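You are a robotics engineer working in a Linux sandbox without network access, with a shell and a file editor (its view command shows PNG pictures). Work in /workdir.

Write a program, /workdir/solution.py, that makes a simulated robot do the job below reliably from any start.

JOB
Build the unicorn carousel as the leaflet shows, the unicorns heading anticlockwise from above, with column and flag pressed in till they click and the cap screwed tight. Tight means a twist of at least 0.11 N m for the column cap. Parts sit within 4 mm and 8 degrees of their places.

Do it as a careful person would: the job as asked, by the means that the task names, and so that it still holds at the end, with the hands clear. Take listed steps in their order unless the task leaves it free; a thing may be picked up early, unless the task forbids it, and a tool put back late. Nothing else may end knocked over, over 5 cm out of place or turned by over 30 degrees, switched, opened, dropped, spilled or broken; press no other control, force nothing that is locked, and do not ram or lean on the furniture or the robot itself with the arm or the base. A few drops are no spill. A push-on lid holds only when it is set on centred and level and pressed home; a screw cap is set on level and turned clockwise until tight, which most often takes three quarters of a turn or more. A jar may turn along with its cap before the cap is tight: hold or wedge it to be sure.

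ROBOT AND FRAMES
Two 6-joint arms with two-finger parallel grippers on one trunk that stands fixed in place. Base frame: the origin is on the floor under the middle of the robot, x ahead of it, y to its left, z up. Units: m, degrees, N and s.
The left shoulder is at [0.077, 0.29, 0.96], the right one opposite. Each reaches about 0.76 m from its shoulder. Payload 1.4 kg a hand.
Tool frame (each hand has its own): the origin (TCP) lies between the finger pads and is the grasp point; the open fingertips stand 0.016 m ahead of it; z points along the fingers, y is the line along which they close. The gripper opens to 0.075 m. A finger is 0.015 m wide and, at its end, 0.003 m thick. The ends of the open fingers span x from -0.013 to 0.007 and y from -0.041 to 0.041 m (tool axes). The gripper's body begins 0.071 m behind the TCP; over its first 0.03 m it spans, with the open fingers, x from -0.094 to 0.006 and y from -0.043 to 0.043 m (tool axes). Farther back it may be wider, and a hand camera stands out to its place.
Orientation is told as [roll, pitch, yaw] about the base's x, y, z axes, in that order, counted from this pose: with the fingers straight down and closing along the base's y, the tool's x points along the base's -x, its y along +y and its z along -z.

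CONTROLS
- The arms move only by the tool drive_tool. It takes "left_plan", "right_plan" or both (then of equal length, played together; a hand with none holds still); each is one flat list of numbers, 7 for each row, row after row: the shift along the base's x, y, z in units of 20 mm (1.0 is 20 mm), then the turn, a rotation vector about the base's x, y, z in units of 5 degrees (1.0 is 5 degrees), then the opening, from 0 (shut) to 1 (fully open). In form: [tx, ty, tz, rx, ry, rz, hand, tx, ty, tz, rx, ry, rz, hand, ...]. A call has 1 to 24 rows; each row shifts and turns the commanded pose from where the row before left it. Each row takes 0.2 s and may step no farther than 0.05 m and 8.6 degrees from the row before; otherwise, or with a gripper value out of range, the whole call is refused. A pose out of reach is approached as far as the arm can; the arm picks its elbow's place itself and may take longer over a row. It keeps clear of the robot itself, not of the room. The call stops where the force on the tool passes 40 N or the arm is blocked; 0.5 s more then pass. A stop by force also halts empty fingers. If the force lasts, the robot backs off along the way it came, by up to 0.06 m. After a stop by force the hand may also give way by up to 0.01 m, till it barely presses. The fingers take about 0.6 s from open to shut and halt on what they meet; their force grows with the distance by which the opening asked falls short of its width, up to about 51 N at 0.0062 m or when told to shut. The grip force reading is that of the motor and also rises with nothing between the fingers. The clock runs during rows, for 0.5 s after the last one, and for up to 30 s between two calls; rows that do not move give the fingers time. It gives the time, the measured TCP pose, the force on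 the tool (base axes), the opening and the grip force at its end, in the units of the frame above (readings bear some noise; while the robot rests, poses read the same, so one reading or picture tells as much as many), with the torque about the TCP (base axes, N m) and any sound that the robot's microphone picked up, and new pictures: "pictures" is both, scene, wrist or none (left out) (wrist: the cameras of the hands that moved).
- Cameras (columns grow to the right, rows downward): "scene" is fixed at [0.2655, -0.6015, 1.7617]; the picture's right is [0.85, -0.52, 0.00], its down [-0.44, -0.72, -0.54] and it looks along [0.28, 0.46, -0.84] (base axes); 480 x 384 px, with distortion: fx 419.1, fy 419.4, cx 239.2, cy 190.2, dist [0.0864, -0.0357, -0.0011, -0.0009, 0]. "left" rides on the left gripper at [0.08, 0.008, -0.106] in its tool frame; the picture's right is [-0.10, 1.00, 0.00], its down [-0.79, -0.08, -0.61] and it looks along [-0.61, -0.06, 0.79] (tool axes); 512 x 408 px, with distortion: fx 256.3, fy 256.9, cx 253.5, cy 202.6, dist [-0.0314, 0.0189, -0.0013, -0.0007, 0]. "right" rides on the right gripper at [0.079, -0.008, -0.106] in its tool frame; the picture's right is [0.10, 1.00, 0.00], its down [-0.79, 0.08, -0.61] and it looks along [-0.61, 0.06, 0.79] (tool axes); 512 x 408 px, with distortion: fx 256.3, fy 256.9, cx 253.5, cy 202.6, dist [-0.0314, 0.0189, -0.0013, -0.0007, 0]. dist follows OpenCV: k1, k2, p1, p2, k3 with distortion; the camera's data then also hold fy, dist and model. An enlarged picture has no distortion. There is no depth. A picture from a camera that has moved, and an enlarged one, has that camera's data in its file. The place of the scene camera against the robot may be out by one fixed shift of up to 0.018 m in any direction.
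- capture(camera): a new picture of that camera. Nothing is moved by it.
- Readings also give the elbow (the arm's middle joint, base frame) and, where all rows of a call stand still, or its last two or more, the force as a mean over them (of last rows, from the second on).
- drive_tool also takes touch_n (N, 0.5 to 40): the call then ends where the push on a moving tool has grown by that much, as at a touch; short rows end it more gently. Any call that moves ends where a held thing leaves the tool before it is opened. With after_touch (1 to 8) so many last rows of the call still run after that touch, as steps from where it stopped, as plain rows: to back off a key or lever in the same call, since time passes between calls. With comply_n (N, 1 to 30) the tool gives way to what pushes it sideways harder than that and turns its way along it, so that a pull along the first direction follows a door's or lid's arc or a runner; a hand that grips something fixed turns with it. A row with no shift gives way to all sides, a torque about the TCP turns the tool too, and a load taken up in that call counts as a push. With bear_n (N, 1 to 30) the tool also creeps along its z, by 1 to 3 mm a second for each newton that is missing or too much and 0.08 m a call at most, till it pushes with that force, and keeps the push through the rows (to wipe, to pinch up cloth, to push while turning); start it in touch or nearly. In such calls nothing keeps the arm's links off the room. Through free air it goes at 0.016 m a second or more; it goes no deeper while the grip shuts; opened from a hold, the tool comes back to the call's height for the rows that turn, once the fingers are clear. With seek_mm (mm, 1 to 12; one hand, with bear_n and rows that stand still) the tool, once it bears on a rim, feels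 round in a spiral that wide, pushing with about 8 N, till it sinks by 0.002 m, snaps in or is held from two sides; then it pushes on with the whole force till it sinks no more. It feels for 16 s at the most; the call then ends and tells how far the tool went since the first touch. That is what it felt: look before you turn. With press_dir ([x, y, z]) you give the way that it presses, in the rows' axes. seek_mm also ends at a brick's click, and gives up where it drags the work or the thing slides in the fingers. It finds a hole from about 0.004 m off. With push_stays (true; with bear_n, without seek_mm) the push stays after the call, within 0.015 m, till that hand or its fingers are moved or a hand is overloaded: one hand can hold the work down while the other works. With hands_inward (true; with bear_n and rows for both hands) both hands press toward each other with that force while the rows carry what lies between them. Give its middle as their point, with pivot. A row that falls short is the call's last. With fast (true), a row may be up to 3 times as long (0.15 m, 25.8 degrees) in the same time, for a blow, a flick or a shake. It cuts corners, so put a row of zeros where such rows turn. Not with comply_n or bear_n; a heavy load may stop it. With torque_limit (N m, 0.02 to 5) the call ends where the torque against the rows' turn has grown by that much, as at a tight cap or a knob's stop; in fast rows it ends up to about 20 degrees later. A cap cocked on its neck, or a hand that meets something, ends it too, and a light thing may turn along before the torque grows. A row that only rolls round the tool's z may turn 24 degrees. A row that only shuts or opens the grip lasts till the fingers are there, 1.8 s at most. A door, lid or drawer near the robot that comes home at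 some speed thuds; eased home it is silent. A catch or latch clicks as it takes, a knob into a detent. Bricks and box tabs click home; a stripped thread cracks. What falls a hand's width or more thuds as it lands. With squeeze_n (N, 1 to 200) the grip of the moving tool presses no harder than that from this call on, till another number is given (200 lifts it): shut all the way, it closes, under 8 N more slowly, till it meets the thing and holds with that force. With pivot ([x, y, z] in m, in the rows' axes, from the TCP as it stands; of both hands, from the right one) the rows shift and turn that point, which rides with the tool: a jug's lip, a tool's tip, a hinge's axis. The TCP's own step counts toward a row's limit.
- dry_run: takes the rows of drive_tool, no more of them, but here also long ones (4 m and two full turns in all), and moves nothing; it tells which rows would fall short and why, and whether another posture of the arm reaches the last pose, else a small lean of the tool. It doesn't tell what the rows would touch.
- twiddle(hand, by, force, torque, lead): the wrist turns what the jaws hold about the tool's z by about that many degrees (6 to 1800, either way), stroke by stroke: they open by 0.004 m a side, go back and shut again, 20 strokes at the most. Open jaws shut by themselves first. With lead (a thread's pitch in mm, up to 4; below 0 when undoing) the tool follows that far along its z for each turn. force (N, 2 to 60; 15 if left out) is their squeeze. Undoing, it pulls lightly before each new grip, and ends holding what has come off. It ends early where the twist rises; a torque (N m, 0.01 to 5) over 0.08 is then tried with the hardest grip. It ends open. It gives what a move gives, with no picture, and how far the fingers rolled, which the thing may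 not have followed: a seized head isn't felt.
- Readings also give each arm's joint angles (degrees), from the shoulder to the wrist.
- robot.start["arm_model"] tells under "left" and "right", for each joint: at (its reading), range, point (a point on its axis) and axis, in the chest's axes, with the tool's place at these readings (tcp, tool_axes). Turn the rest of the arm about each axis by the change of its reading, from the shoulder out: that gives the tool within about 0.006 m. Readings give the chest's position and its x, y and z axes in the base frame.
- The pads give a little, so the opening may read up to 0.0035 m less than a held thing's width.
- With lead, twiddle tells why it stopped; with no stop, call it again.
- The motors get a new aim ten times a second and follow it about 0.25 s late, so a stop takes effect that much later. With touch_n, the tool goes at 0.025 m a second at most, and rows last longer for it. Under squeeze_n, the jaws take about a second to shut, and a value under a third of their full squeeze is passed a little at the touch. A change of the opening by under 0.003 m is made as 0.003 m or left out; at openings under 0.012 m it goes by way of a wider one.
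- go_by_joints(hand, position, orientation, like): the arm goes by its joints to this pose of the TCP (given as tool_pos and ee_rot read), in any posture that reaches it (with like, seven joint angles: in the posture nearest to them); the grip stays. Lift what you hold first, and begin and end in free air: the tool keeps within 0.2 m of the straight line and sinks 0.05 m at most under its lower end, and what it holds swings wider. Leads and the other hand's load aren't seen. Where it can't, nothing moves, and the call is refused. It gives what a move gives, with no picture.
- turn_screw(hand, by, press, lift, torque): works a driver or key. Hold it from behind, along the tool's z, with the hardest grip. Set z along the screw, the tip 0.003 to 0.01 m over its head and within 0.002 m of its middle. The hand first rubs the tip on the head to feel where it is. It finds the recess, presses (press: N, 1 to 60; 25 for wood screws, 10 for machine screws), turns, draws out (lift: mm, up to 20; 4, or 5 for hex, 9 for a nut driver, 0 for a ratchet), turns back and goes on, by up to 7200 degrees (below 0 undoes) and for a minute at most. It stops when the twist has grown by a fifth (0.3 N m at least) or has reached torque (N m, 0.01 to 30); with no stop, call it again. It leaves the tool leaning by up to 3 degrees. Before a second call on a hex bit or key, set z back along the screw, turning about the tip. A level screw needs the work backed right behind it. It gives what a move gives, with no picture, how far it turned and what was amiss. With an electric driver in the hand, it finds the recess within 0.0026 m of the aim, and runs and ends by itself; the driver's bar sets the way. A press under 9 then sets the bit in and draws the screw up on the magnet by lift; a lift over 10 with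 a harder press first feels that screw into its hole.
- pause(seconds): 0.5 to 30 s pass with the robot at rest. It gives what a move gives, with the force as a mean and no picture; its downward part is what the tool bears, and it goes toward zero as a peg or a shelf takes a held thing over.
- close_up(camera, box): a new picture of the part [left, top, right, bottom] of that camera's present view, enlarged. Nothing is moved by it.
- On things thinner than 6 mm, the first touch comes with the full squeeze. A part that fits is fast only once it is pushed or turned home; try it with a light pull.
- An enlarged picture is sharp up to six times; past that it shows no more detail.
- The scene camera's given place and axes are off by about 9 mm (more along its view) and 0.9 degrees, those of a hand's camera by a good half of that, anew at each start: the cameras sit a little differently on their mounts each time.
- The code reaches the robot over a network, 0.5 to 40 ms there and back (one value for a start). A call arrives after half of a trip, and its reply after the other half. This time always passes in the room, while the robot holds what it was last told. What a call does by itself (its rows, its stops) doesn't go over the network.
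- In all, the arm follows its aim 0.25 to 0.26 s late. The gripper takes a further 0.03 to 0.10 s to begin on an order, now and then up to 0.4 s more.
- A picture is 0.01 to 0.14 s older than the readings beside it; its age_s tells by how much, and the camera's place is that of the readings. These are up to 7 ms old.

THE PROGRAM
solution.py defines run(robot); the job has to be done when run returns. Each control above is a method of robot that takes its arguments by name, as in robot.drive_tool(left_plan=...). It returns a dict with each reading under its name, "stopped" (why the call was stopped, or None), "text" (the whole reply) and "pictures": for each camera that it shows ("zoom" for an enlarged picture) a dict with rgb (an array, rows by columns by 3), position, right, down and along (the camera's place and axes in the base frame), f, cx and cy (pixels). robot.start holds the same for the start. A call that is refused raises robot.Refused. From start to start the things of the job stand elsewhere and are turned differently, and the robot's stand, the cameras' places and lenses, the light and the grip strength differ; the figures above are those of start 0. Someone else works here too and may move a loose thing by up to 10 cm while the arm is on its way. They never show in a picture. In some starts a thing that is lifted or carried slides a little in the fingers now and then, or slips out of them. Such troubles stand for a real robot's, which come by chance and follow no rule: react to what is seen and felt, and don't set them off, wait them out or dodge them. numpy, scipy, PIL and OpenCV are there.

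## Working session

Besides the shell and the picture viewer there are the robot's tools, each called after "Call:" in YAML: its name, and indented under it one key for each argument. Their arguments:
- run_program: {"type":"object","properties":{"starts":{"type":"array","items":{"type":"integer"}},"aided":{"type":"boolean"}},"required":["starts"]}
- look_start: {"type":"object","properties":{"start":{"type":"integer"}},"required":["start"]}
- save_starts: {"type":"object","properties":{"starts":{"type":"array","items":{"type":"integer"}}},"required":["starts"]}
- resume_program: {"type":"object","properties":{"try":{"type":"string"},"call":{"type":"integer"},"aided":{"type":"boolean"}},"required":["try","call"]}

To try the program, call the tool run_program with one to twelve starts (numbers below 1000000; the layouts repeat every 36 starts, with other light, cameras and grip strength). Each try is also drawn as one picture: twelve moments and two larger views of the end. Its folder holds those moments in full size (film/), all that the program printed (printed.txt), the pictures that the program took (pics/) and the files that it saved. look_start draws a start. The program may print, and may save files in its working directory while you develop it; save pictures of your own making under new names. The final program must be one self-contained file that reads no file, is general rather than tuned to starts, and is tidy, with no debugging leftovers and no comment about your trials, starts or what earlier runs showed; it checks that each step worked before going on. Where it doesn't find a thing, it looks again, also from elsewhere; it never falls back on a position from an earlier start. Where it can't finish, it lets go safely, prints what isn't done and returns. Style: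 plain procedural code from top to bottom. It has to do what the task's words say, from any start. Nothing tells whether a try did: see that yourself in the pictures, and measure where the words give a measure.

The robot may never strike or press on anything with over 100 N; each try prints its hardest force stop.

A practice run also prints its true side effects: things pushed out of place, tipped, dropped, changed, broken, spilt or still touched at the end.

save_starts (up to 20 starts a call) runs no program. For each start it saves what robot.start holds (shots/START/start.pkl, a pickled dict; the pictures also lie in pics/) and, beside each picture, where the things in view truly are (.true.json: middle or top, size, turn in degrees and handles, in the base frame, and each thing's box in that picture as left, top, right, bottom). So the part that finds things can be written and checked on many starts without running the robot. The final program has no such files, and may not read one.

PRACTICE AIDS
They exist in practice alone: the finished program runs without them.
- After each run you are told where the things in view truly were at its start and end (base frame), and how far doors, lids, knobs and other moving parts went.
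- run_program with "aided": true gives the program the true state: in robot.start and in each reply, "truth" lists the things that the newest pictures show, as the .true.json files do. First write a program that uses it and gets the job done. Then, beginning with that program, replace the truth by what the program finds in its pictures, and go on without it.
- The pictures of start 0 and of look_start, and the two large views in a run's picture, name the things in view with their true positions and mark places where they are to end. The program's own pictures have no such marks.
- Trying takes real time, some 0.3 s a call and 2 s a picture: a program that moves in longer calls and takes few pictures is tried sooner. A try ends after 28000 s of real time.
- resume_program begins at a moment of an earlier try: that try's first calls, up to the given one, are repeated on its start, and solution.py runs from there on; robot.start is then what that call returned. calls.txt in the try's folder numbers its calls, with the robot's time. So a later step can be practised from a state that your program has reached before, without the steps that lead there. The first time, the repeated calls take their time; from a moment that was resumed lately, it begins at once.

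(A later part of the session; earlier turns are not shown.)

```bash
cd /workdir; wc -l src/*; cat src/80_handling.py
```

```text
   118 src/10_poses.py
   116 src/20_arm.py
   185 src/30_motion.py
   109 src/40_shapes.py
   169 src/45_parts.py
   168 src/50_room.py
   305 src/60_vision.py
   164 src/65_views.py
   384 src/70_search.py
   298 src/75_plans.py
   620 src/80_handling.py
   250 src/85_turning.py
   105 src/87_headings.py
   321 src/90_steps.py
    47 src/99_run.py
  3359 total
# ------------------------------------------------------------------------------- handling parts

ROUGH = gauge_for(1.2, 2)


def approach(arm, tool, opening, squeeze):
    """Bring the open hand to a short way from a pose among things, and give that place."""
    ready = way_out(arm, tool, opening, WORLD["things"])
    if ready is None:
        raise Trouble(f"no room for the {arm['side']} hand")
    set_jaws(arm, opening, squeeze_n=squeeze)
    travel(arm, solve_joints(arm["root"], ready))
    return ready


def draw_back(arm, obstacles):
    away = way_out(arm, tool_now(arm), arm["opening"], obstacles)
    glide(arm, shift(z=0.03) @ tool_now(arm) if away is None else away)


def grip(thing, plan):
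    """Go to a part, check in a picture that it is still there, and grip it."""
    arm, before = plan["arm"], thing["pose"]
    park(other(arm))
    ready = approach(arm, before @ plan["hold"], plan["opening"], HOLDS[thing["kind"]][3])
    picture = snap(arm, middle_of(thing), thing["shape"]["radius"] + 0.02)
    looked([picture], arm, thing, "grip", 0)  #D
    share = refit(thing, [picture], 5 * MM, (2.5, 3))
    colours = colour_share([picture], thing)
    lay_down(thing, [picture])
    say("take", thing["kind"], arm["side"], f"share {share:.2f} colours {colours:.2f}", md(difference(thing["pose"], before)))  #D
    if share < 0.45 or share + colours < 0.82:
        thing.update(pose=before, sure=False)
        raise Trouble(f"the {thing['kind']} is not where it was")
    tool = thing["pose"] @ plan["hold"]
    change = difference(tool, before @ plan["hold"])
    if norm(change[:3]) > 15 * MM or norm(change[3:]) > 15 * DEG:
        raise Trouble(f"the {thing['kind']} has to be taken in another way")
    ready = shift(*change[:3]) @ ready
    if abs(carry(inv(ready), tool_now(arm)[:3, 3])[1]) > 1.5 * MM:
        glide(arm, ready)
    glide(arm, tool)
    settle(arm, tool, np.zeros(3), ROUGH, 2)
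    set_jaws(arm, 0)
    for least in (10.7, 10.5, 10.2, 9.8) if thing["kind"] in UNICORNS else ():
        if arm["width"] > least * MM:                     # squashed foam would not go on its pole
            break
        say("  squashed", mm(arm["width"]))  #D
        set_jaws(arm, plan["opening"])
        set_jaws(arm, 0)
    say("  width", mm(arm["width"]), WORLD["reply"][arm["side"] + "_gripper_force"], md(difference(tool_now(arm), tool)))  #D
    arm.update(held=thing, grip=inv(plan["hold"]), taken=(thing["pose"], plan["hold"]))
    check_grip(arm)
    return arm


def take(thing, plan):
    """Grip a part and lift it; if it lies under the deck's rim, it is drawn out first."""
    arm, deck = grip(thing, plan), things_of("deck")[0]
    tool = thing["pose"] @ plan["hold"]
    spheres = moved_balls(thing["pose"], thing["shape"]["balls"])
    ways = (spheres[:, :3] - deck["pose"][:3, 3]) * [1, 1, 0]
    depths = (0.08 + spheres[:, 3] - norm(ways, axis=1)) * (spheres[:, 2] < deck["pose"][2, 3])
    if deck["placed"] and depths.max() > 0:
        tool = shift(*unit(ways[depths.argmax()]) * depths.max() + MM * UP) @ tool
        say("drawn out", mm(depths.max()))  #D
        glide(arm, tool)
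    glide(arm, shift(z=LIFT) @ tool)
    check_grip(arm)


def holds_well(arm):
    width = HOLDS[arm["held"]["kind"]][0]
    return 0.7 * width - 1.5 < arm["width"] / MM < width + 2


def check_grip(arm):
    if not holds_well(arm):
        raise Trouble(f"the hand is not holding the {arm['held']['kind']} properly")


def let_go(arm, thing):
    """Open the hand and draw it back from a thing."""
    width = max(HOLDS[thing["kind"]][0] * MM, arm["width"])
    arm["held"], thing["squash"] = None, np.eye(4)
    openings = np.minimum(width + np.array([14, 10, 6]) * MM, JAW)
    free = gaps(moved_balls(tool_now(arm), hand_balls(openings)), all_but(thing))
    set_jaws(arm, openings[np.argmax(np.minimum(free, 2.5 * MM))])
    draw_back(arm, WORLD["things"])


def set_down(arm, target):
    """Lay the held part on the table."""
    thing, tool = arm["held"], target @ inv(arm["grip"])
    travel(arm, solve_joints(arm["root"], shift(z=LIFT) @ tool))
    check_grip(arm)
    glide(arm, shift(z=-2 * MM) @ tool, learn=False)
    thing["pose"] = target
    let_go(arm, thing)


def shove(thing):
    """Push or rake a part that cannot be gripped where it lies."""
    arm, start, end, sink = plan_shove(thing)
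    park(other(arm))
    approach(arm, start, 0.0, 10)
    glide(arm, start)
    settle(arm, start, 14 * MM * UP, ROUGH, 2)
    follow(arm, line(arm, shift(z=-sink) @ start, end), 0.005, False)
    thing["pose"] = shift(*0.6 * (end - start)[:2, 3]) @ thing["pose"]
    draw_back(arm, all_but(thing))
    set_jaws(arm, 0.04)


def rearrange(thing, goal):
    """Set a part down in one of the goal's poses; if it cannot be taken, give it a push."""
    plan = plan_transfer(thing, goal) or plan_transfer(thing, goal)
    if plan:
        take(thing, plan)
        set_down(plan["arm"], plan["target"])
    elif thing["kind"] in ("pole", *UNICORNS) and lean(thing["pose"]) < 45 * DEG:
        raise Trouble(f"the {thing['kind']} cannot be taken from its board")
    else:
        shove(thing)


def stand_up(unicorn):
    """Take a unicorn that lies on its side by its chest and tail, and set it on its feet."""
    kind, places = unicorn["kind"], free_places(unicorn, 4000)
    unicorn["kind"] = "fallen unicorn"
    try:
        plan = fetch(unicorn, anywhere(places[lean(places) < DEG]))
        set_down(plan["arm"], plan["target"])
    except Trouble:
        free_hands()
        raise
    finally:
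        unicorn["kind"] = kind


def fetch(thing, goal):
    """Take a part so that it can go to its goal; if need be, lay it down better first."""
    for _ in range(5):
        plan = plan_transfer(thing, goal) or plan_transfer(thing, goal)
        if plan:
            take(thing, plan)
            return plan
        if thing["kind"] in UNICORNS and lean(thing["pose"]) > 45 * DEG:
            stand_up(thing)
        else:
            rearrange(thing, stopover(thing, goal))
        locate(thing)
    raise Trouble(f"the {thing['kind']} cannot be taken")


def carousel():
    """The base and all that has been put on it, each after its carrier."""
    return things_of("base") + WORLD["built"]


def attach(thing, job):
    yaw = bearing((inv(job["carrier"]["pose"] @ job["seat"]) @ thing["pose"])[:3, 0])
    thing.update(carrier=job["carrier"], placed=True, sure=True, lean=np.eye(4),
                 seat=job["seat"] @ turn(Z, yaw * (job["kind"] != "pole")))
    WORLD["built"].append(thing)
    ride(carousel()[:-1])


def ride(fitted=()):
    """Put the models of the carousel's parts on their seats, except those that were just fitted."""
    for thing in carousel()[1:]:
        if not any(thing is one for one in fitted):
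            thing["pose"] = thing["carrier"]["pose"] @ thing["seat"] @ thing["lean"]


def spin_model(angle):
    deck = things_of("deck")[0]
    deck.update(seat=deck["seat"] @ turn(Z, angle), pose=deck["pose"] @ turn(Z, angle))
    ride([deck])


def find_poles(pictures, span):
    """Find how far the deck has spun, up to span degrees, and how each pole leans in its hole.

    A pole is taken to stand as before unless the pictures clearly say otherwise.
    """
    deck = things_of("deck")[0]
    spins = np.arange(-span, span + 1)
    tilts = lattice(*[np.linspace(-5, 5, 17) * DEG] * 2)
    tilts = tilts[norm(tilts, axis=1) < 5.1 * DEG]
    leans = shift(z=6 * MM) @ turn(X, tilts[:, 0]) @ turn(Y, tilts[:, 1]) @ shift(z=-6 * MM)
    totals, poles = -1.5 * np.minimum(abs(spins), 3), []
    for hole in np.array(HOLES) * MM:
        foot = deck["pose"] @ shift(*hole)
        moves = shift(*(carry(deck["pose"] @ turn(Z, spins * DEG), np.r_[hole, 0]) - foot[:3, 3]).T)
        standing_in = [one for one in riders(deck, "pole") if norm(one["seat"][:2, 3] - hole) < MM]
        for picture in pictures if not standing_in else ():
            totals += rod_scores(picture, {"shape": SHAPES["hole"], "pose": foot}, moves)
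        for pole in standing_in:
            options = np.r_[leans, pole["lean"][None]]
            motions = moves[:, None] @ deck["pose"] @ pole["seat"] @ options @ inv(pole["pose"])
            scores = sum(stem_scores(picture, one, motions) for picture in pictures
                         for one in [pole] + riders(pole, *STRAWS))
            change = norm(difference(options, pole["lean"])[:, 3:], axis=1) / DEG
            scores -= 1.5 * change + 8 * np.minimum(2 * change, 1)
            totals += scores.max(1)
            poles.append((pole, options[scores.argmax(1)]))
    for pole, best in poles:
        pole["lean"] = best[totals.argmax()]
    if abs(spins[totals.argmax()]) > 1.5: say("  spin found", spins[totals.argmax()], np.round(np.sort(totals)[[-1, -2, -5, 0]]))  #D
    spin_model(spins[totals.argmax()] * DEG)


def stem_scores(picture, thing, motions):
    """How many mm of a standing pole or straw show after each motion, less those that do not.

    Where something may hide it, nothing counts against it.
    """
    (*_, half, radius), eye = thing["shape"]["solids"][0], picture["pose"][:3, 3]
    distance = norm((thing["pose"][:3, 3] - eye)[:2])
    veils = [one for one in carousel()[3:] if one is not thing and one is not thing["carrier"]
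             and norm((one["pose"][:3, 3] - eye)[:2]) < distance + 0.015]
    free = np.pad(uncovered(picture, veils + picture["loads"], False), SLIDE)
    colour = np.pad(np.float32(coloured(picture, thing["shape"]["paint"][-1][0], 0.1)), SLIDE)
    ends = carry((motions @ thing["pose"]).reshape(-1, 4, 4), np.outer([0, 2 * half], UP))
    spots, scales = pixels(picture, ends) + SLIDE, picture["f"] / norm(ends - eye, axis=2)
    way = spots[:, 1] - spots[:, 0]
    normals = unit(way) @ [[0, 1], [-1, 0]]
    parts = (np.arange(int(half / 0.0012)) + 0.5) / int(half / 0.0012)

    def along(image, side):
        first, last = (spots + side * radius * scales[..., None] * normals[:, None]).swapaxes(0, 1)
        return sample(image, first[:, None] + parts[:, None] * (last - first)[:, None])

    edges = cv2.dilate(edge_maps(picture)[directions(normals.mean(0))], np.ones((3, 3)))
    gains = ((along(colour, -0.35) + along(colour, 0.35))
             * (0.5 + along(edges, -1) + along(edges, 1)) / 4 - 0.4)
    gains = np.where(along(free, 0), gains, gains.clip(0)).mean(1)
    return (gains * norm(way, axis=1) / scales.mean(1) / MM).reshape(motions.shape[:-2])


def rod_scores(picture, thing, motions):
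    """How much of a round thing's outline, filled with its colour, shows after each motion."""
    local, _, normals = (drawn if thing["shape"]["paint"] else projected)(picture, thing)
    maps, poses = edge_maps(picture), motions @ thing["pose"]

    def indices(points):
        spots = np.round(pixels(picture, carry(poses, points))).astype(int) + SLIDE
        x, y = np.moveaxis(spots.clip(0, np.array(maps.shape[:0:-1]) - 1), -1, 0)
        return y, x

    edges = maps[(directions(normals), *indices(local))]
    if not thing["shape"]["paint"]:
        return edges.sum(-1)
    colour = np.pad(coloured(picture, thing["shape"]["paint"][-1][0], 0.1)
                    * uncovered(picture, picture["loads"] * thing["placed"], False), SLIDE)
    return np.sum((0.25 + edges) * colour[indices(local * UP)], -1)


def riders(carrier, *kinds):
    return [one for one in WORLD["built"] if one["carrier"] is carrier and one["kind"] in kinds]


def scene_for(thing, point):
    """The middle and radius of what has to be seen while a part's mouth is at a point."""
    base = carousel()[0]["pose"]
    if thing["kind"] == "canopy":
        return carry(base, 0.11 * UP), 0.14
    if things_of("canopy")[0]["placed"]:
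        return carry(base, 0.195 * UP), 0.075
    return point + 0.35 * (carry(base, 0.04 * UP) - point), 0.1


def both_views(arm, thing, point):
    return [snap(one, *scene_for(thing, point)) for one in (arm, other(arm))]


def watch(arm, thing, point, sweep):
    """Bring the other hand's camera to where it sees a point from another side than this one's.

    The canopy hides its place, so it is watched from low down, with all of the carousel.
    """
    watcher, (centre, radius) = other(arm), scene_for(thing, point)
    obstacles = sum([arm_things(arm, joints) for joints in [*sweep, None]], WORLD["things"])
    around = np.vstack([carry(one["pose"], one["shape"]["corners"])
                        for one in carousel() + [thing]])
    around = RANDOM.choice(around[norm(around - centre, axis=1) < max(radius, 0.09)], 40)
    if thing["kind"] == "canopy":
        point, elevation, aims = centre, 0.2, [(0.09, (0.25, 0.45), (0, 30))] * 2
    else:
        elevation, aims = 0.5, [(size, (0.17, 0.38), (10, 65)) for size in (0.04, 0.07)]
    postures = np.vstack([viewpoints(watcher, point, *one, obstacles) for one in aims])
    blinds = [] if thing["kind"] == "canopy" else all_but(thing)
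    heights = (0.002, -0.02, -0.05) if thing["kind"] in STRAWS + UNICORNS else (0.002,)
    rings = point + np.vstack([circle(0.008, height, 8) for height in heights])
    mouth = sightlines(watcher, postures, rings, blinds)[0].mean(1)
    rest = sightlines(watcher, postures, around, [])[0].mean(1)
    ways = carry(tool_pose(watcher["root"], postures), watcher["mount"][:3, 3]) - point
    own = carry(tool_now(arm), arm["mount"][:3, 3]) - point
    across = abs(np.sin(bearing(ways) - bearing(own)))
    costs = (-3 * mouth - 4 * rest - 2.5 * across + 3 * norm(ways, axis=1)
             + 1.5 * abs(unit(ways)[:, 2] - elevation) + 0.1 * effort(watcher, postures))
    i = go_to_one(watcher, postures, costs)
    say("watch", f"seen {mouth[i]:.2f} {rest[i]:.2f} across {across[i]:.2f}", mm(ways[i]))  #D


def carousel_beliefs(parts, home, doubt, spin=0.02):
    """That the base is within doubt mm of its home and that the other parts are on their seats."""
    beliefs = [near(parts[0], (doubt, doubt, 1.5), (0.3, 0.3, 0.1), home)]
    for part in parts[1:]:
        looseness = (((0.3, 0.3, 0.6), (1.2, 1.2, spin)) if part["kind"] == "deck"
                     else LOOSENESS.get(part["kind"], (0.25, 0.5)))
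        beliefs.append(near(part, *looseness, part["seat"] @ part["lean"], part["carrier"]))
    return beliefs


def find_axle(pictures):
    """Fit the parts on the carousel's axis and give them.

    The last picture finds them. Then the first one's camera is taken to be right, so that all
    comes out in its arm's own frame. If no outlines fit, their colours have to be in place.
    """
    axle = [one for one in carousel() if one["kind"] in ANCHORS]
    base, camera, home = axle[0], pictures[-1]["pose"], axle[0]["home"]
    base["pose"] = home
    ride()
    best = (0.5, [one["pose"] for one in axle + pictures], home)
    for attempt, doubt in enumerate((8, 0, 12, 0, 16, 20, 24)):
        jitter = RANDOM.normal(0, attempt > 1, 6) * np.r_[[2 * MM] * 3, DEG, DEG, 0]
        base["pose"], pictures[-1]["pose"] = nudged(home, jitter), camera
        ride()
        fit(pictures[-1:], [(axle, doubt * MM)],
            carousel_beliefs(axle, home, max(doubt / 2 - 1, 3)))
        fit(pictures, [(axle, 5 * MM * (doubt > 0))],
            carousel_beliefs(axle, home, max(doubt / 4 - 1, 1))
            + [near(picture, 2, 0.4) for picture in pictures[1:]])
        say("  axle", f"{share_of(axle, 0):.2f} {share_of(axle, -1):.2f}", sum(one["points"] for one in axle), "base", md(difference(base["pose"], home)), "cam", md(difference(pictures[-1]["pose"], camera)), "deck", dg(difference(axle[1]["pose"], base["pose"])[3:5]) if axle[1:] else "")  #D
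        if share_of(axle) > best[0]:
            shown = doubt > 12 or share_of(axle[:2], 0) > 0.5
            best = (share_of(axle), [one["pose"] for one in axle + pictures],
                    shift(*base["pose"][:2, 3], TABLE) if shown else home)
        if best[0] > 0.7 - 0.03 * attempt:
            break
    for one, pose in zip(axle + pictures, best[1]):
        one["pose"] = pose
    base["home"] = best[2]
    ride(axle)
    if best[0] <= 0.5: say("  colours", *[f"{colour_share(pictures, one):.2f}" for one in axle])  #D
    if best[0] <= 0.5 and max(colour_share(pictures, one) for one in axle[:2]) < 0.6:
        raise Trouble("the carousel is not as it was")
    return axle


def look(arm, point, spread=(1, 1), span=0):
    """Fit the carousel and the held part, which may be off by spread, in both hands' pictures.

    At the first look, span tells by how many degrees the deck may have spun.
    """
    thing, home = arm["held"], carousel()[0]["home"]
    pictures = both_views(arm, thing, point)
    looked(pictures, arm, thing, spread, span or 9)  #D
    study(pictures, thing, spread, span or 9)
    check_grip(arm)
    if share_of([thing]) < 0.5 or any(
            count > 15 and share < 0.7 and colour_share([picture], thing) < 0.35
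            for picture, share, count in zip(pictures, thing["match"], thing["points"])):
        find_in_hand(arm, pictures)
    if span and thing["kind"] == "pole":
        was = thing["pose"]  #D
        refit(thing, pictures, 2 * MM, (2, 2))
        say("  ends", md(difference(thing["pose"], was)))  #D
    arm["grip"] = inv(tool_now(arm)) @ thing["pose"]
    if not span and norm(difference(carousel()[0]["home"], home)[:3]) > 7 * MM:
        raise Trouble("the carousel has been pushed")


def find_in_hand(arm, pictures):
    """Find the held part anew; it may have slid or swung between the pads.

    The farther off a new place is, the better it has to fit. White tells nothing in the shade.
    """
    thing, pads = arm["held"], tool_now(arm) @ shift(z=8 * MM)
    before, count = thing["pose"], sum(thing["points"]) + 10
    tint = 0.5 * (thing["shape"]["paint"][-1][0] != "white")

    def rated():
        jump = difference(*[pose @ shift(*thing["shape"]["middle"])
                            for pose in (thing["pose"], before)])
        doubt = min(0.02 * norm(jump[:3]) / MM + 0.005 * norm(jump[3:5]) / DEG, 0.15)
        worth = np.sum((thing["match"] - 0.35) * thing["points"]) / count - doubt
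        return worth + tint * colour_share(pictures, thing), share_of([thing]), thing["pose"]

    found = [rated()]
    x, z, swing = lattice(*[np.arange(-18, 19, 1.5)] * 2, np.arange(-24, 25, 3)).T
    motions = pads @ shift(x * MM, 0, z * MM) @ turn(Y, swing * DEG) @ inv(pads)
    scores = sum(np.log(2 + rod_scores(picture, thing, motions)) for picture in pictures)
    likely = np.argmax(scores - 0.008 * norm([x, z, swing], axis=0))
    for guesses, doubt in ((motions[[likely]], 2), (motions[(x == 0) & (z == 0)][::2], 12),
                           (np.eye(4)[None], 3)):
        if refine(thing, pictures, guesses @ before, doubt * MM, (6, 6)) > 0.5:
            found.append(rated())
    _, share, thing["pose"] = max(found, key=lambda option: option[0])
    say("in hand", *[f"{one[0]:.2f}/{one[1]:.2f}" for one in found], md(difference(thing["pose"], before)))  #D
    if share < 0.3:
        raise Trouble(f"the {thing['kind']} is not to be seen in the hand")


def study(pictures, thing, spread, span):
    cameras = [near(picture, 2, 0.4) for picture in pictures[1:]]
    group = find_axle(pictures)
    base, decks = group[0], group[1:2]
    poles = []
    if decks and not (thing and things_of("canopy")[0]["placed"]):
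        find_poles(pictures, span)
        poles = riders(decks[0], "pole")
        straws = [one for pole in poles for one in riders(pole, *STRAWS)]
        group = group + poles + straws
    searches, beliefs = [(group, 0)], carousel_beliefs(group, base["home"], 1, 3) + cameras
    if thing:
        was = thing["pose"]  #D
        searches.append(([thing], 2.5 * spread[0] * MM))
        beliefs.append(near(thing, *spread))
    fit(pictures, searches, beliefs)
    for deck in decks:
        spin = bearing((inv(base["pose"] @ deck["seat"]) @ deck["pose"])[:3, 0])
        deck["seat"] = deck["seat"] @ turn(Z, spin)
    for pole in poles:
        axis = (inv(pole["carrier"]["pose"] @ pole["seat"]) @ pole["pose"])[:3, 2]
        pole["lean"] = standing(6 * MM * UP, axis, (1, 0, 0)) @ shift(z=-6 * MM)
    ride(group)
    if thing: say("look", thing["kind"], thing["match"], thing["points"], md(difference(thing["pose"], was)))  #D
    if poles: say("  poles", *[f"{share_of([p]):.2f}{dg(difference(p['lean'], np.eye(4))[3:5]).round(1)}" for p in poles])  #D


def target_for(job, thing, height):
    """Where a held part has to be at this height in its carrier's frame.

    Round parts keep their yaw. A leaning pole is met at its top and then stood upright.
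    """
    carrier, way = job["carrier"], FITS[job["kind"]]
    place = job["seat"] @ shift(z=(height + way.mouth - way.seated) * MM)
    pose = carrier["pose"] @ inv(carrier["lean"]) @ place
    if height > way.meets - 10:
        pose[:3, 3] = (carrier["pose"] @ place)[:3, 3]
    yaw = 0.0 if "unicorn" in job["kind"] else bearing((inv(pose) @ thing["pose"])[:3, 0])
    return pose @ turn(Z, yaw) @ shift(z=-way.mouth * MM)


def mouth_of(thing, pose=None):
    return carry(thing["pose"] if pose is None else pose, FITS[thing["kind"]].mouth * MM * UP)


def bring(arm, job):
    """Carry the held part to above its place, and the other hand to where it can watch."""
    thing, goal = arm["held"], goal_for(job)
    park(other(arm))
    options = ways_on(arm, goal)
    if not options:
        raise Trouble(f"the {job['kind']} cannot be put on with this grip")
    tool = goal["poses"][options[0][1]] @ inv(arm["grip"])
    sweep = upward(arm, tool[None], np.linspace(goal["rise"], 0, 3))[0]
    travel(arm, sweep[0])
    check_grip(arm)
    watch(arm, thing, mouth_of(thing, target_for(job, thing, FITS[job["kind"]].meets)), sweep)


def aim(arm, job, aside=(0, 0)):
    """Bring the held part's mouth to just above its carrier's, or to a place aside from that.

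    Its last way down is to be made by the shoulder alone, whose arc is allowed for. Gives how far
    from the carrier's axis that arc will pass, as far as the pictures tell.
    """
    thing, way = arm["held"], FITS[job["kind"]]
    for attempt in range(6):
        target, point = target_for(job, thing, way.meets - 1), mouth_of(thing, arm["grip"])
        joints = solve_joints(arm["root"], shift(*aside) @ target @ inv(arm["grip"]))
        if np.isnan(joints).any():
            raise Trouble(f"the place of the {job['kind']} is out of reach")
        frames = link_frames(arm["root"], joints)
        arc = jacobian(frames, carry(frames[6], point))[:3, 1]
        gauge = gauge_for((0.62, 0.62, 1.3), (1, 1, 3 if job["kind"] in UNICORNS else 20),
                          arc[:2] / arc[2])
        joints[1] += 3.5 * MM / arc[2]
        goal = tool_pose(arm["root"], joints)
        error = difference(goal @ shift(*point), tool_now(arm) @ shift(*point))
        say("aim", attempt, md(error))  #D
        if attempt == 5 or attempt and abs(gauge @ error).max() < 1.2 + 0.15 * attempt:
            return aside - error[:2] + error[2] * arc[:2] / arc[2]
        if norm(error[:3]) > 6 * MM:
            glide(arm, shift(z=2 * MM) @ goal)
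        settle(arm, goal, point, gauge, 5)
        say("  settled", md(difference(goal @ shift(*point), tool_now(arm) @ shift(*point))))  #D
        look(arm, mouth_of(thing, target))


def offset_of(job, thing, height):
    """Where a part's mouth is, in mm, from where it ought to be at a height."""
    target = target_for(job, thing, height)
    return (mouth_of(thing) - mouth_of(thing, target)) @ target[:3, :3] / MM


def is_engaged(job, thing):
    offset = offset_of(job, thing, FITS[job["kind"]].meets)
    return offset[2] < -2.6 and norm(offset[:2]) < 4.2


def peek(arm, job):
    """Hold a unicorn to one side for a look, since it hides its pole from the hand's camera."""
    thing = arm["held"]
    tool = target_for(job, thing, FITS[job["kind"]].meets + 14) @ shift(y=-0.02) @ inv(arm["grip"])
    if leeway(solve_joints(arm["root"], tool)) > 0:
        glide(arm, tool)
        look(arm, mouth_of(thing), (2, 3))


def engage(arm, job):
    """Get the held part started on its carrier. If it stops on the chamfer, it is steered in.

    After a miss, the next aim allows for how the part drifted on its way down.
    """
    thing, meets, drift = arm["held"], FITS[job["kind"]].meets, np.zeros(2)
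    for _ in range(6):
        if job["kind"] in UNICORNS:
            peek(arm, job)
        aimed = aim(arm, job, -drift)
        for depth in (4, 6, 7):
            (plunge if depth < 7 else lower)(arm, job, meets - depth)
            look(arm, mouth_of(thing), (1, 2))
            offset = offset_of(job, thing, meets)
            if depth < 7:
                landed = (mouth_of(thing) - mouth_of(thing, target_for(job, thing, meets - 1)))[:2]
            say("engage", offset, *(["aimed", radial(arm, aimed), "landed", radial(arm, landed)] if depth < 7 else []))  #D
            if is_engaged(job, thing):
                return
            if norm(offset[:2]) > 2.2 or (depth > 4 and offset[2] > -0.8):
                break
        drift += 0.6 * (np.clip(landed - aimed, -1.5 * MM, 1.5 * MM) - drift)
        glide(arm, shift(z=(7 - offset[2]) * MM) @ tool_now(arm))
        look(arm, mouth_of(thing), (2, 3))
    raise Trouble(f"the {job['kind']} does not go on")


def height_of(job, thing):
    """How high a part is in its carrier's frame, in mm."""
    return carry(inv(job["carrier"]["pose"]), thing["pose"][:3, 3])[2] / MM


def plunge(arm, job, height):
    """Lower the held part to a height in its carrier's mouth with the shoulder alone."""
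    thing, way = arm["held"], np.array([0, 1, 0, 0, 0, 0])
    for _ in range(3):
        joints, reach = posture(arm), norm((thing["pose"][:3, 3] - arm["root"][:3, 3])[:2])
        angle = (height_of(job, thing) - height) * MM / reach
        rows = [command_for(arm, joints + way * angle * part, way)
                for part in (0, 0.3, 0.55, 0.8, 1)]
        drive(arm, np.where(way, rows, arm["command"]))
        say("plunge", f"{height_of(job, arm['held']) - FITS[job['kind']].meets:.1f}", dg(posture(arm) - joints), arm["wrench"])  #D
        if height_of(job, thing) < FITS[job["kind"]].meets + 1.2:
            return
        learn_lag(arm, way)


def lower(arm, job, height, force=0.0):
    """Slide the held part down to a height on its carrier, leaning on it with a force."""
    thing = arm["held"]
    target = target_for(job, thing, height)
    start, end = tool_now(arm), target @ inv(arm["grip"])
    step = difference(end, start)
    count = int(norm(step[:3]) / (5 * MM)) + 3
    path = solve_joints(arm["root"], np.array([nudged(start, step * part)
                                               for part in np.linspace(0, 1, count + 1)]))
    if leeway(path).min() < -3.5 * DEG:
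        raise Trouble("the way down is out of reach")
    rows = [command_for(arm, joints, way) for joints, way in zip(path[1:], ways_along(path))]
    give = give_for(arm, path[-1], mouth_of(thing, arm["grip"]), -target[:3, 2])
    drive(arm, [row + give * min(0.3 * k, force, 1) for k, row in enumerate(rows)]
          + [rows[-1] + give * force])
    say("lower", force, f"{height_of(job, thing) - height:.1f}", md(difference(thing["pose"], target)), arm["wrench"])  #D


def thread(arm, job):
    """Draw a straw or a unicorn a little way down its pole, so that the pole stands upright.

    It is to slide the rest of the way by itself; pushed, it would bind and tip the deck.
    """
    thing, height = arm["held"], FITS[job["kind"]].released
    lower(arm, job, height)
    for _ in range(3):
        look(arm, mouth_of(thing), (1, 2))
        offset = offset_of(job, thing, height)
        say("thread", offset)  #D
        if norm(offset[:2]) < 1.3 or offset[2] > 8:
            break
        settle(arm, target_for(job, thing, height + offset[2]) @ inv(arm["grip"]),
               mouth_of(thing, arm["grip"]), gauge_for((0.7, 0.7, 4), 1.5), 2)


def press(arm, point, force):
    """Press down with a point of the tool for a moment. A stop of the arm only ends that."""
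    rest, give = arm["command"], give_for(arm, posture(arm), point, -force * UP)
    try:
        drive(arm, [rest + give * part for part in (0.2, 0.5, 0.8, 1, 1, 1, 1, 0.7, 0.4, 0.15, 0)])
    except Stopped:
        pass
    say("press", force, dg(give), WORLD["clicked"], arm["wrench"])  #D


def seat(arm, job):
    """Push the held part home; the column and the flag have to click."""
    thing, way, clicks = arm["held"], FITS[job["kind"]], job["kind"] in CLICKING
    for force in way.forces:
        lower(arm, job, way.released, 1.5 if clicks else force)
        if clicks and not WORLD["clicked"]:
            press(arm, mouth_of(thing, arm["grip"]), force - 1.5)
        look(arm, mouth_of(thing), (2, 3))
        offset = offset_of(job, thing, way.released)
        say("seat", force, offset)  #D
        if WORLD["clicked"] if clicks else offset[2] < 2.5:
            return
    raise Trouble(f"the {job['kind']} does not go home")
```

```bash
cd /workdir; cat src/30_motion.py; cat src/20_arm.py | head -80
```

```text
# --------------------------------------------------------------------------------------- motion

def take_readings(reply):
    for arm in WORLD["arms"]:
        joints = read_joints(arm, reply)
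        arm["slack"] = np.clip(arm["slack"] + (joints - arm["read"]) / arm["play"], -1, 1)
        arm["read"] = joints
        arm["width"] = reply[arm["side"] + "_grip_width"]
        arm["wrench"] = np.r_[reply[arm["side"] + "_force"], reply[arm["side"] + "_moment"]]
        if arm["held"]:
            arm["held"].update(pose=tool_now(arm) @ arm["grip"], squash=squash_in(arm))
    for sound in re.findall(r"\b(snap|pop)\b", reply.get("text", "")):
        WORLD["clicked"] = sound == "snap"
    WORLD["reply"] = reply  #D


def squash_in(arm):
    """How the jaws press foam or a thin wall out of shape, in its own frame; a wall bulges."""
    thing, thin = arm["held"], arm["held"]["kind"] in THIN
    narrow = np.clip((arm["width"] / MM + 0.8 * thin) / HOLDS[thing["kind"]][0], 0.7, 1)
    narrow = narrow if thin or thing["kind"] in UNICORNS else 1
    bulge = narrow ** (-0.28 * thin)
    frame = standing(thing["shape"]["middle"], arm["grip"][1, :3], UP + 0.01)
    return frame @ np.diag([bulge, bulge, narrow, 1]) @ inv(frame)


def drive(arm, commands, **options):
    """Send joint commands, a row or more for each, and give the wrist time to come to rest."""
    if np.isnan(commands).any():
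        raise Trouble(f"a place is out of the {arm['side']} arm's reach")
    joints, commands = [arm["command"]], [*commands, commands[-1], commands[-1]]
    for command in np.clip(commands, LOWEST - RESERVE, HIGHEST + RESERVE):
        step = difference(*tool_pose(arm["stand"], np.array([command, joints[-1]])))
        count = int(max(norm(step[:3]) / 0.04, norm(step[3:]) / (7 * DEG),
                        abs(command - joints[-1]).max() / (9 * DEG))) + 1
        joints.extend(np.linspace(joints[-1], command, count + 1)[1:])
    poses = tool_pose(arm["stand"], np.array(joints))
    steps = difference(poses[1:], poses[:-1]) / np.repeat([0.02, 5 * DEG], 3)
    rows = np.c_[steps, np.full(len(steps), arm["opening"] / JAW)]
    for first in range(0, len(rows), 24):
        plan = rows[first:first + 24]
        reply = WORLD["robot"].drive_tool(**{arm["side"] + "_plan": plan.ravel().tolist()},
                                          **options)
        arm["command"] = joints[first + len(plan)]
        take_readings(reply)
        trace(arm, plan, reply)  #D
        if reply["stopped"]:
            for one in WORLD["arms"]:
                one["command"] = one["read"].copy()
            raise Stopped(f"the {arm['side']} arm was stopped")
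        if "out of reach" in reply["text"]:
            command_anew(arm, reply)
            raise Trouble(f"the {arm['side']} arm fell short")


def command_anew(arm, reply):
    """Make the commanded pose, which is not known after a row that fell short, the measured one."""
    arm["command"] = arm["read"].copy()
    try:
        take_readings(WORLD["robot"].go_by_joints(
            hand=arm["side"], position=reply[arm["side"] + "_tool_pos"],
            orientation=reply[arm["side"] + "_ee_rot"], like=reply[arm["side"] + "_joint angles"]))
    except WORLD["robot"].Refused:
        say("go_by_joints refused")  #D
        pass


def lag_for(arm, way):
    """How far the command has to lead joints that move this way (+1 or -1), or rest (0)."""
    return arm["lag"].mean(0) + way * (arm["lag"][1] - arm["lag"][0]) / 2


def give_for(arm, joints, point, force, torque=(0, 0, 0)):
    """How far the command has to lead the joints to put a force on a point of the tool."""
    frames = link_frames(arm["root"], joints)
    torques = np.r_[force, torque] @ jacobian(frames, carry(frames[..., 6, :, :], point))
    return torques * (1 / STIFFNESS + arm["sag"])


def load_for(arm, joints):
    weight = WEIGHTS.get(arm["held"]["kind"], 0) if arm["held"] else 0
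    return give_for(arm, joints, np.zeros(3), weight * UP) if weight else 0


def command_for(arm, joints, way):
    lead = arm["play"] * way + lag_for(arm, way) + load_for(arm, joints)
    return joints - bent(arm, joints) + lead


def learn_lag(arm, way):
    """Update the lags of the joints that have just come to rest after moving this way."""
    lag = arm["command"] - arm["read"] - load_for(arm, posture(arm))
    error = np.clip(lag - lag_for(arm, way), -DEG, DEG) * abs(way)
    _DBG.setdefault("lags", []).append((arm["side"], arm["read"], way, lag, bool(arm["held"])))  #D
    arm["lag"] += error * np.array([0.35 - 0.15 * way, 0.35 + 0.15 * way])


def ways_along(path):
    """Which way each joint has last moved, at each of a path's postures after the first."""
    anchor, ways = path[0], [np.zeros(6)]
    for joints in path[1:]:
        moving = abs(joints - anchor) > 0.2 * DEG
        ways.append(np.where(moving, np.sign(joints - anchor), ways[-1]))
        anchor = np.where(moving, joints, anchor)
    return ways[1:]


def follow(arm, path, pace=0.035, learn=True):
    """Move through the postures of a path, gently at both ends; pace is the longest row."""
    path = np.vstack([posture(arm), path])
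    if np.isnan(path).any():
        raise Trouble(f"a way is out of the {arm['side']} arm's reach")
    hops = difference(*[tool_pose(arm["root"], ends) for ends in (path[1:], path[:-1])])
    lengths = np.maximum(norm(hops[:, :3], axis=1), 0.3 * abs(np.diff(path, axis=0)).max(1))
    marks = np.r_[0, np.cumsum(lengths + 1e-9)]
    count = int(marks[-1] / pace) + 3
    speed = np.minimum(np.minimum(np.arange(count) + 0.8, np.arange(count)[::-1] + 0.4), 2)
    where = np.cumsum(speed) / speed.sum() * marks[-1]
    rows = np.stack([np.interp(where, marks, column) for column in path.T], 1)
    ways = ways_along([path[0], *rows])
    drive(arm, [command_for(arm, row, way) for row, way in zip(rows, ways)])
    if learn:
        learn_lag(arm, ways[-1] * (ways[-1] * (path[-1] - rows[len(rows) // 2]) > 0.7 * DEG))


def line(arm, start, end):
    """The postures along a straight line between two tool poses."""
    step = difference(end, start)
    count = int(max(norm(step[:3]) / 0.01, norm(step[3:]) / (4 * DEG))) + 2
    poses = np.array([nudged(start, step * part) for part in np.linspace(0, 1, count)])
    joints = solve_joints(arm["root"], poses)
    if leeway(joints).min() < -3.5 * DEG:
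        raise Trouble("a straight move is out of reach")
    return joints


def glide(arm, goal, pace=0.012, learn=True):
    follow(arm, line(arm, tool_now(arm), goal)[1:], pace, learn)


def gauge_for(shifts, turns, slant=(0, 0)):
    """A matrix that measures errors against tolerances in mm and degrees; up may be aslant."""
    tolerances = np.diag(np.r_[np.broadcast_to(shifts, 3) * MM, np.broadcast_to(turns, 3) * DEG])
    tolerances[:2, 2] = tolerances[2, 2] * np.asarray(slant)
    return inv(tolerances)


def settle(arm, goal, point, gauge, tries):
    """Bring a point that rides on the tool precisely to where the goal pose puts it.

    Sticking joints cannot make small steps and stop with some scatter. So as few joints as
    will do are moved, each from a little way off, until the readings pass the gauge.
    """
    for _ in range(tries):
        joints = posture(arm)
        frames = link_frames(arm["root"], joints)
        here = frames[6] @ shift(*point)
        error = gauge @ difference(goal @ shift(*point), here)
        if abs(error).max() < 1:
            return
        effect = jacobian(frames, here[:3, 3])
        options = []
        for chosen in np.array(list(itertools.product((0, 1), repeat=6))[1:]):
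            part = gauge @ effect * chosen
            change = np.linalg.solve(part.T @ part + np.eye(6) / (4 * DEG) ** 2, part.T @ error)
            cost = norm(error - part @ change) ** 2 + norm(part * SCATTER) ** 2
            options.append((cost, change, chosen))
        _, change, chosen = min(options, key=lambda option: option[0])
        short = abs(change) < 0.6 * DEG
        rising = short & (abs(effect[2]) > 0.1)
        way = np.where(rising, -np.sign(effect[2]), np.sign(change)) * chosen
        end = command_for(arm, joints + change, way)
        start = np.where(short, command_for(arm, joints + change - way * 0.7 * DEG, -way),
                         command_for(arm, joints, way))
        start = np.where(chosen, start, end)
        drive(arm, [start] * (1 + short[chosen > 0].any())
              + [start + (end - start) * part for part in (0.45, 0.75, 0.92, 1)])
        if _DBG.get("settle"): say("    e", md(inv(gauge) @ error), "want", dg(change), "miss", dg(posture(arm) - joints - change), "lag", dg(arm["command"] - arm["read"]))  #D
        arm["slack"] = np.where(chosen, way, arm["slack"])
        learn_lag(arm, way)


def set_jaws(arm, opening, **options):
    arm["opening"] = float(np.clip(opening, 0, JAW))
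    drive(arm, [arm["command"]], **options)
# ------------------------------------------------------------------------------------ arm model

JOINT_AXES = (Z, Y, Y, Y, X, Z)
JOINT_STEPS = [shift(*step) for step in [
    (0, 0, 0), (0.02, 0, 0), (0, 0, 0.264), (-0.06, 0, 0.245), (0, 0, 0.074), (0, 0, 0)]]
TOOL_STEP = np.array([0.044, 0.0, 0.1663])
LOWEST = np.array([-143, -80, 26, -83, -83, -113]) * DEG
HIGHEST = np.array([143, 112, 165, 83, 83, 113]) * DEG
RESERVE = 4.6 * DEG                                                 # left beyond these ranges
LINK_MASSES = [(1, 1.4, (0, 0, 0.13)), (2, 1.0, (-0.05, 0, 0.12)), (3, 0.45, (0, 0, 0.05)),
               (4, 0.35, (0, 0, 0.02)), (5, 0.65, (0, 0, 0.07))]
STIFFNESS = np.array([80, 80, 80, 20, 10, 10])                      # N m per radian
FRICTION = np.array([0.35, 1.1, 0.7, 0.75, 0.5, 0.55]) * DEG        # lag behind the command
SCATTER = np.array([0.1, 0.18, 0.16, 0.15, 0.16, 0.15]) * DEG       # of where a joint stops
SAG = np.array([0, 0.05, 0, 0.35, 0.9, 0]) * DEG                    # per N m, unseen by the motors
PLAY = np.array([0.16, 0.05, 0.03, 0.04, 0.08, 0.07]) * DEG
JAW = 0.075


def link_frames(root, joints):
    """The frames of the six links and of the tool."""
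    frames = [root]
    for i, axis in enumerate(JOINT_AXES):
        frames.append(frames[-1] @ JOINT_STEPS[i] @ turn(axis, joints[..., i]))
    return np.stack(frames[1:] + [frames[-1] @ shift(*TOOL_STEP)], -3)


def tool_pose(root, joints):
    return link_frames(root, joints)[..., 6, :, :]


def solve_joints(root, tool):
    """Joint angles for tool poses; NaN where they are out of reach."""
    wrist = inv(root) @ tool @ shift(*-TOOL_STEP)
    swing = bearing(wrist[..., :3, 3])
    flat = turn(Z, -swing) @ wrist
    pitch = wrapped(np.arctan2(flat[..., 0, 2], flat[..., 2, 2]) - np.pi / 2) + np.pi / 2
    out = flat[..., 0, 3] - 0.02 - 0.074 * np.sin(pitch)
    high = flat[..., 2, 3] - 0.074 * np.cos(pitch)
    upper, fore = 0.264, np.hypot(0.06, 0.245)
    cosine = (out ** 2 + high ** 2 - upper ** 2 - fore ** 2) / (2 * upper * fore)
    bend = np.arccos(np.where(abs(cosine) <= 1, cosine, np.nan))
    shoulder = np.arctan2(out, high) - np.arctan2(fore * np.sin(bend), upper + fore * cosine)
    elbow = bend + np.arctan2(0.06, 0.245)
    return np.stack([swing, shoulder, elbow, pitch - shoulder - elbow,
                     np.arcsin(np.clip(-flat[..., 1, 2], -1, 1)),
                     np.arctan2(flat[..., 1, 0], flat[..., 1, 1])], -1)


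def leeway(joints):
    """How far the joints are from the ends of their ranges; negative if out of reach."""
    return np.nan_to_num(np.minimum(joints - LOWEST, HIGHEST - joints), nan=-1).min(-1)


def jacobian(frames, point):
    """How a point that rides on the tool shifts and turns with each joint."""
    axes = np.stack([frames[..., i, :3, axis] for i, axis in enumerate(JOINT_AXES)], -2)
    shifts = np.cross(axes, point[..., None, :] - frames[..., :6, :3, 3])
    return np.swapaxes(np.concatenate([shifts, axes], -1), -1, -2)


def weight_torques(joints):
    frames = link_frames(np.eye(4), joints)
    return sum(-9.81 * mass * jacobian(frames, carry(frames[..., link, :, :], centre))[..., 2, :]
               * (np.arange(6) <= link) for link, mass, centre in LINK_MASSES)


def bent(arm, joints):
    """By how much the links stand off from what the motors read."""
    return arm["offset"] + arm["sag"] * weight_torques(joints)


def posture(arm):
    return arm["read"] + bent(arm, arm["read"]) - arm["play"] * arm["slack"]


def tool_now(arm):
    return tool_pose(arm["root"], posture(arm))
```

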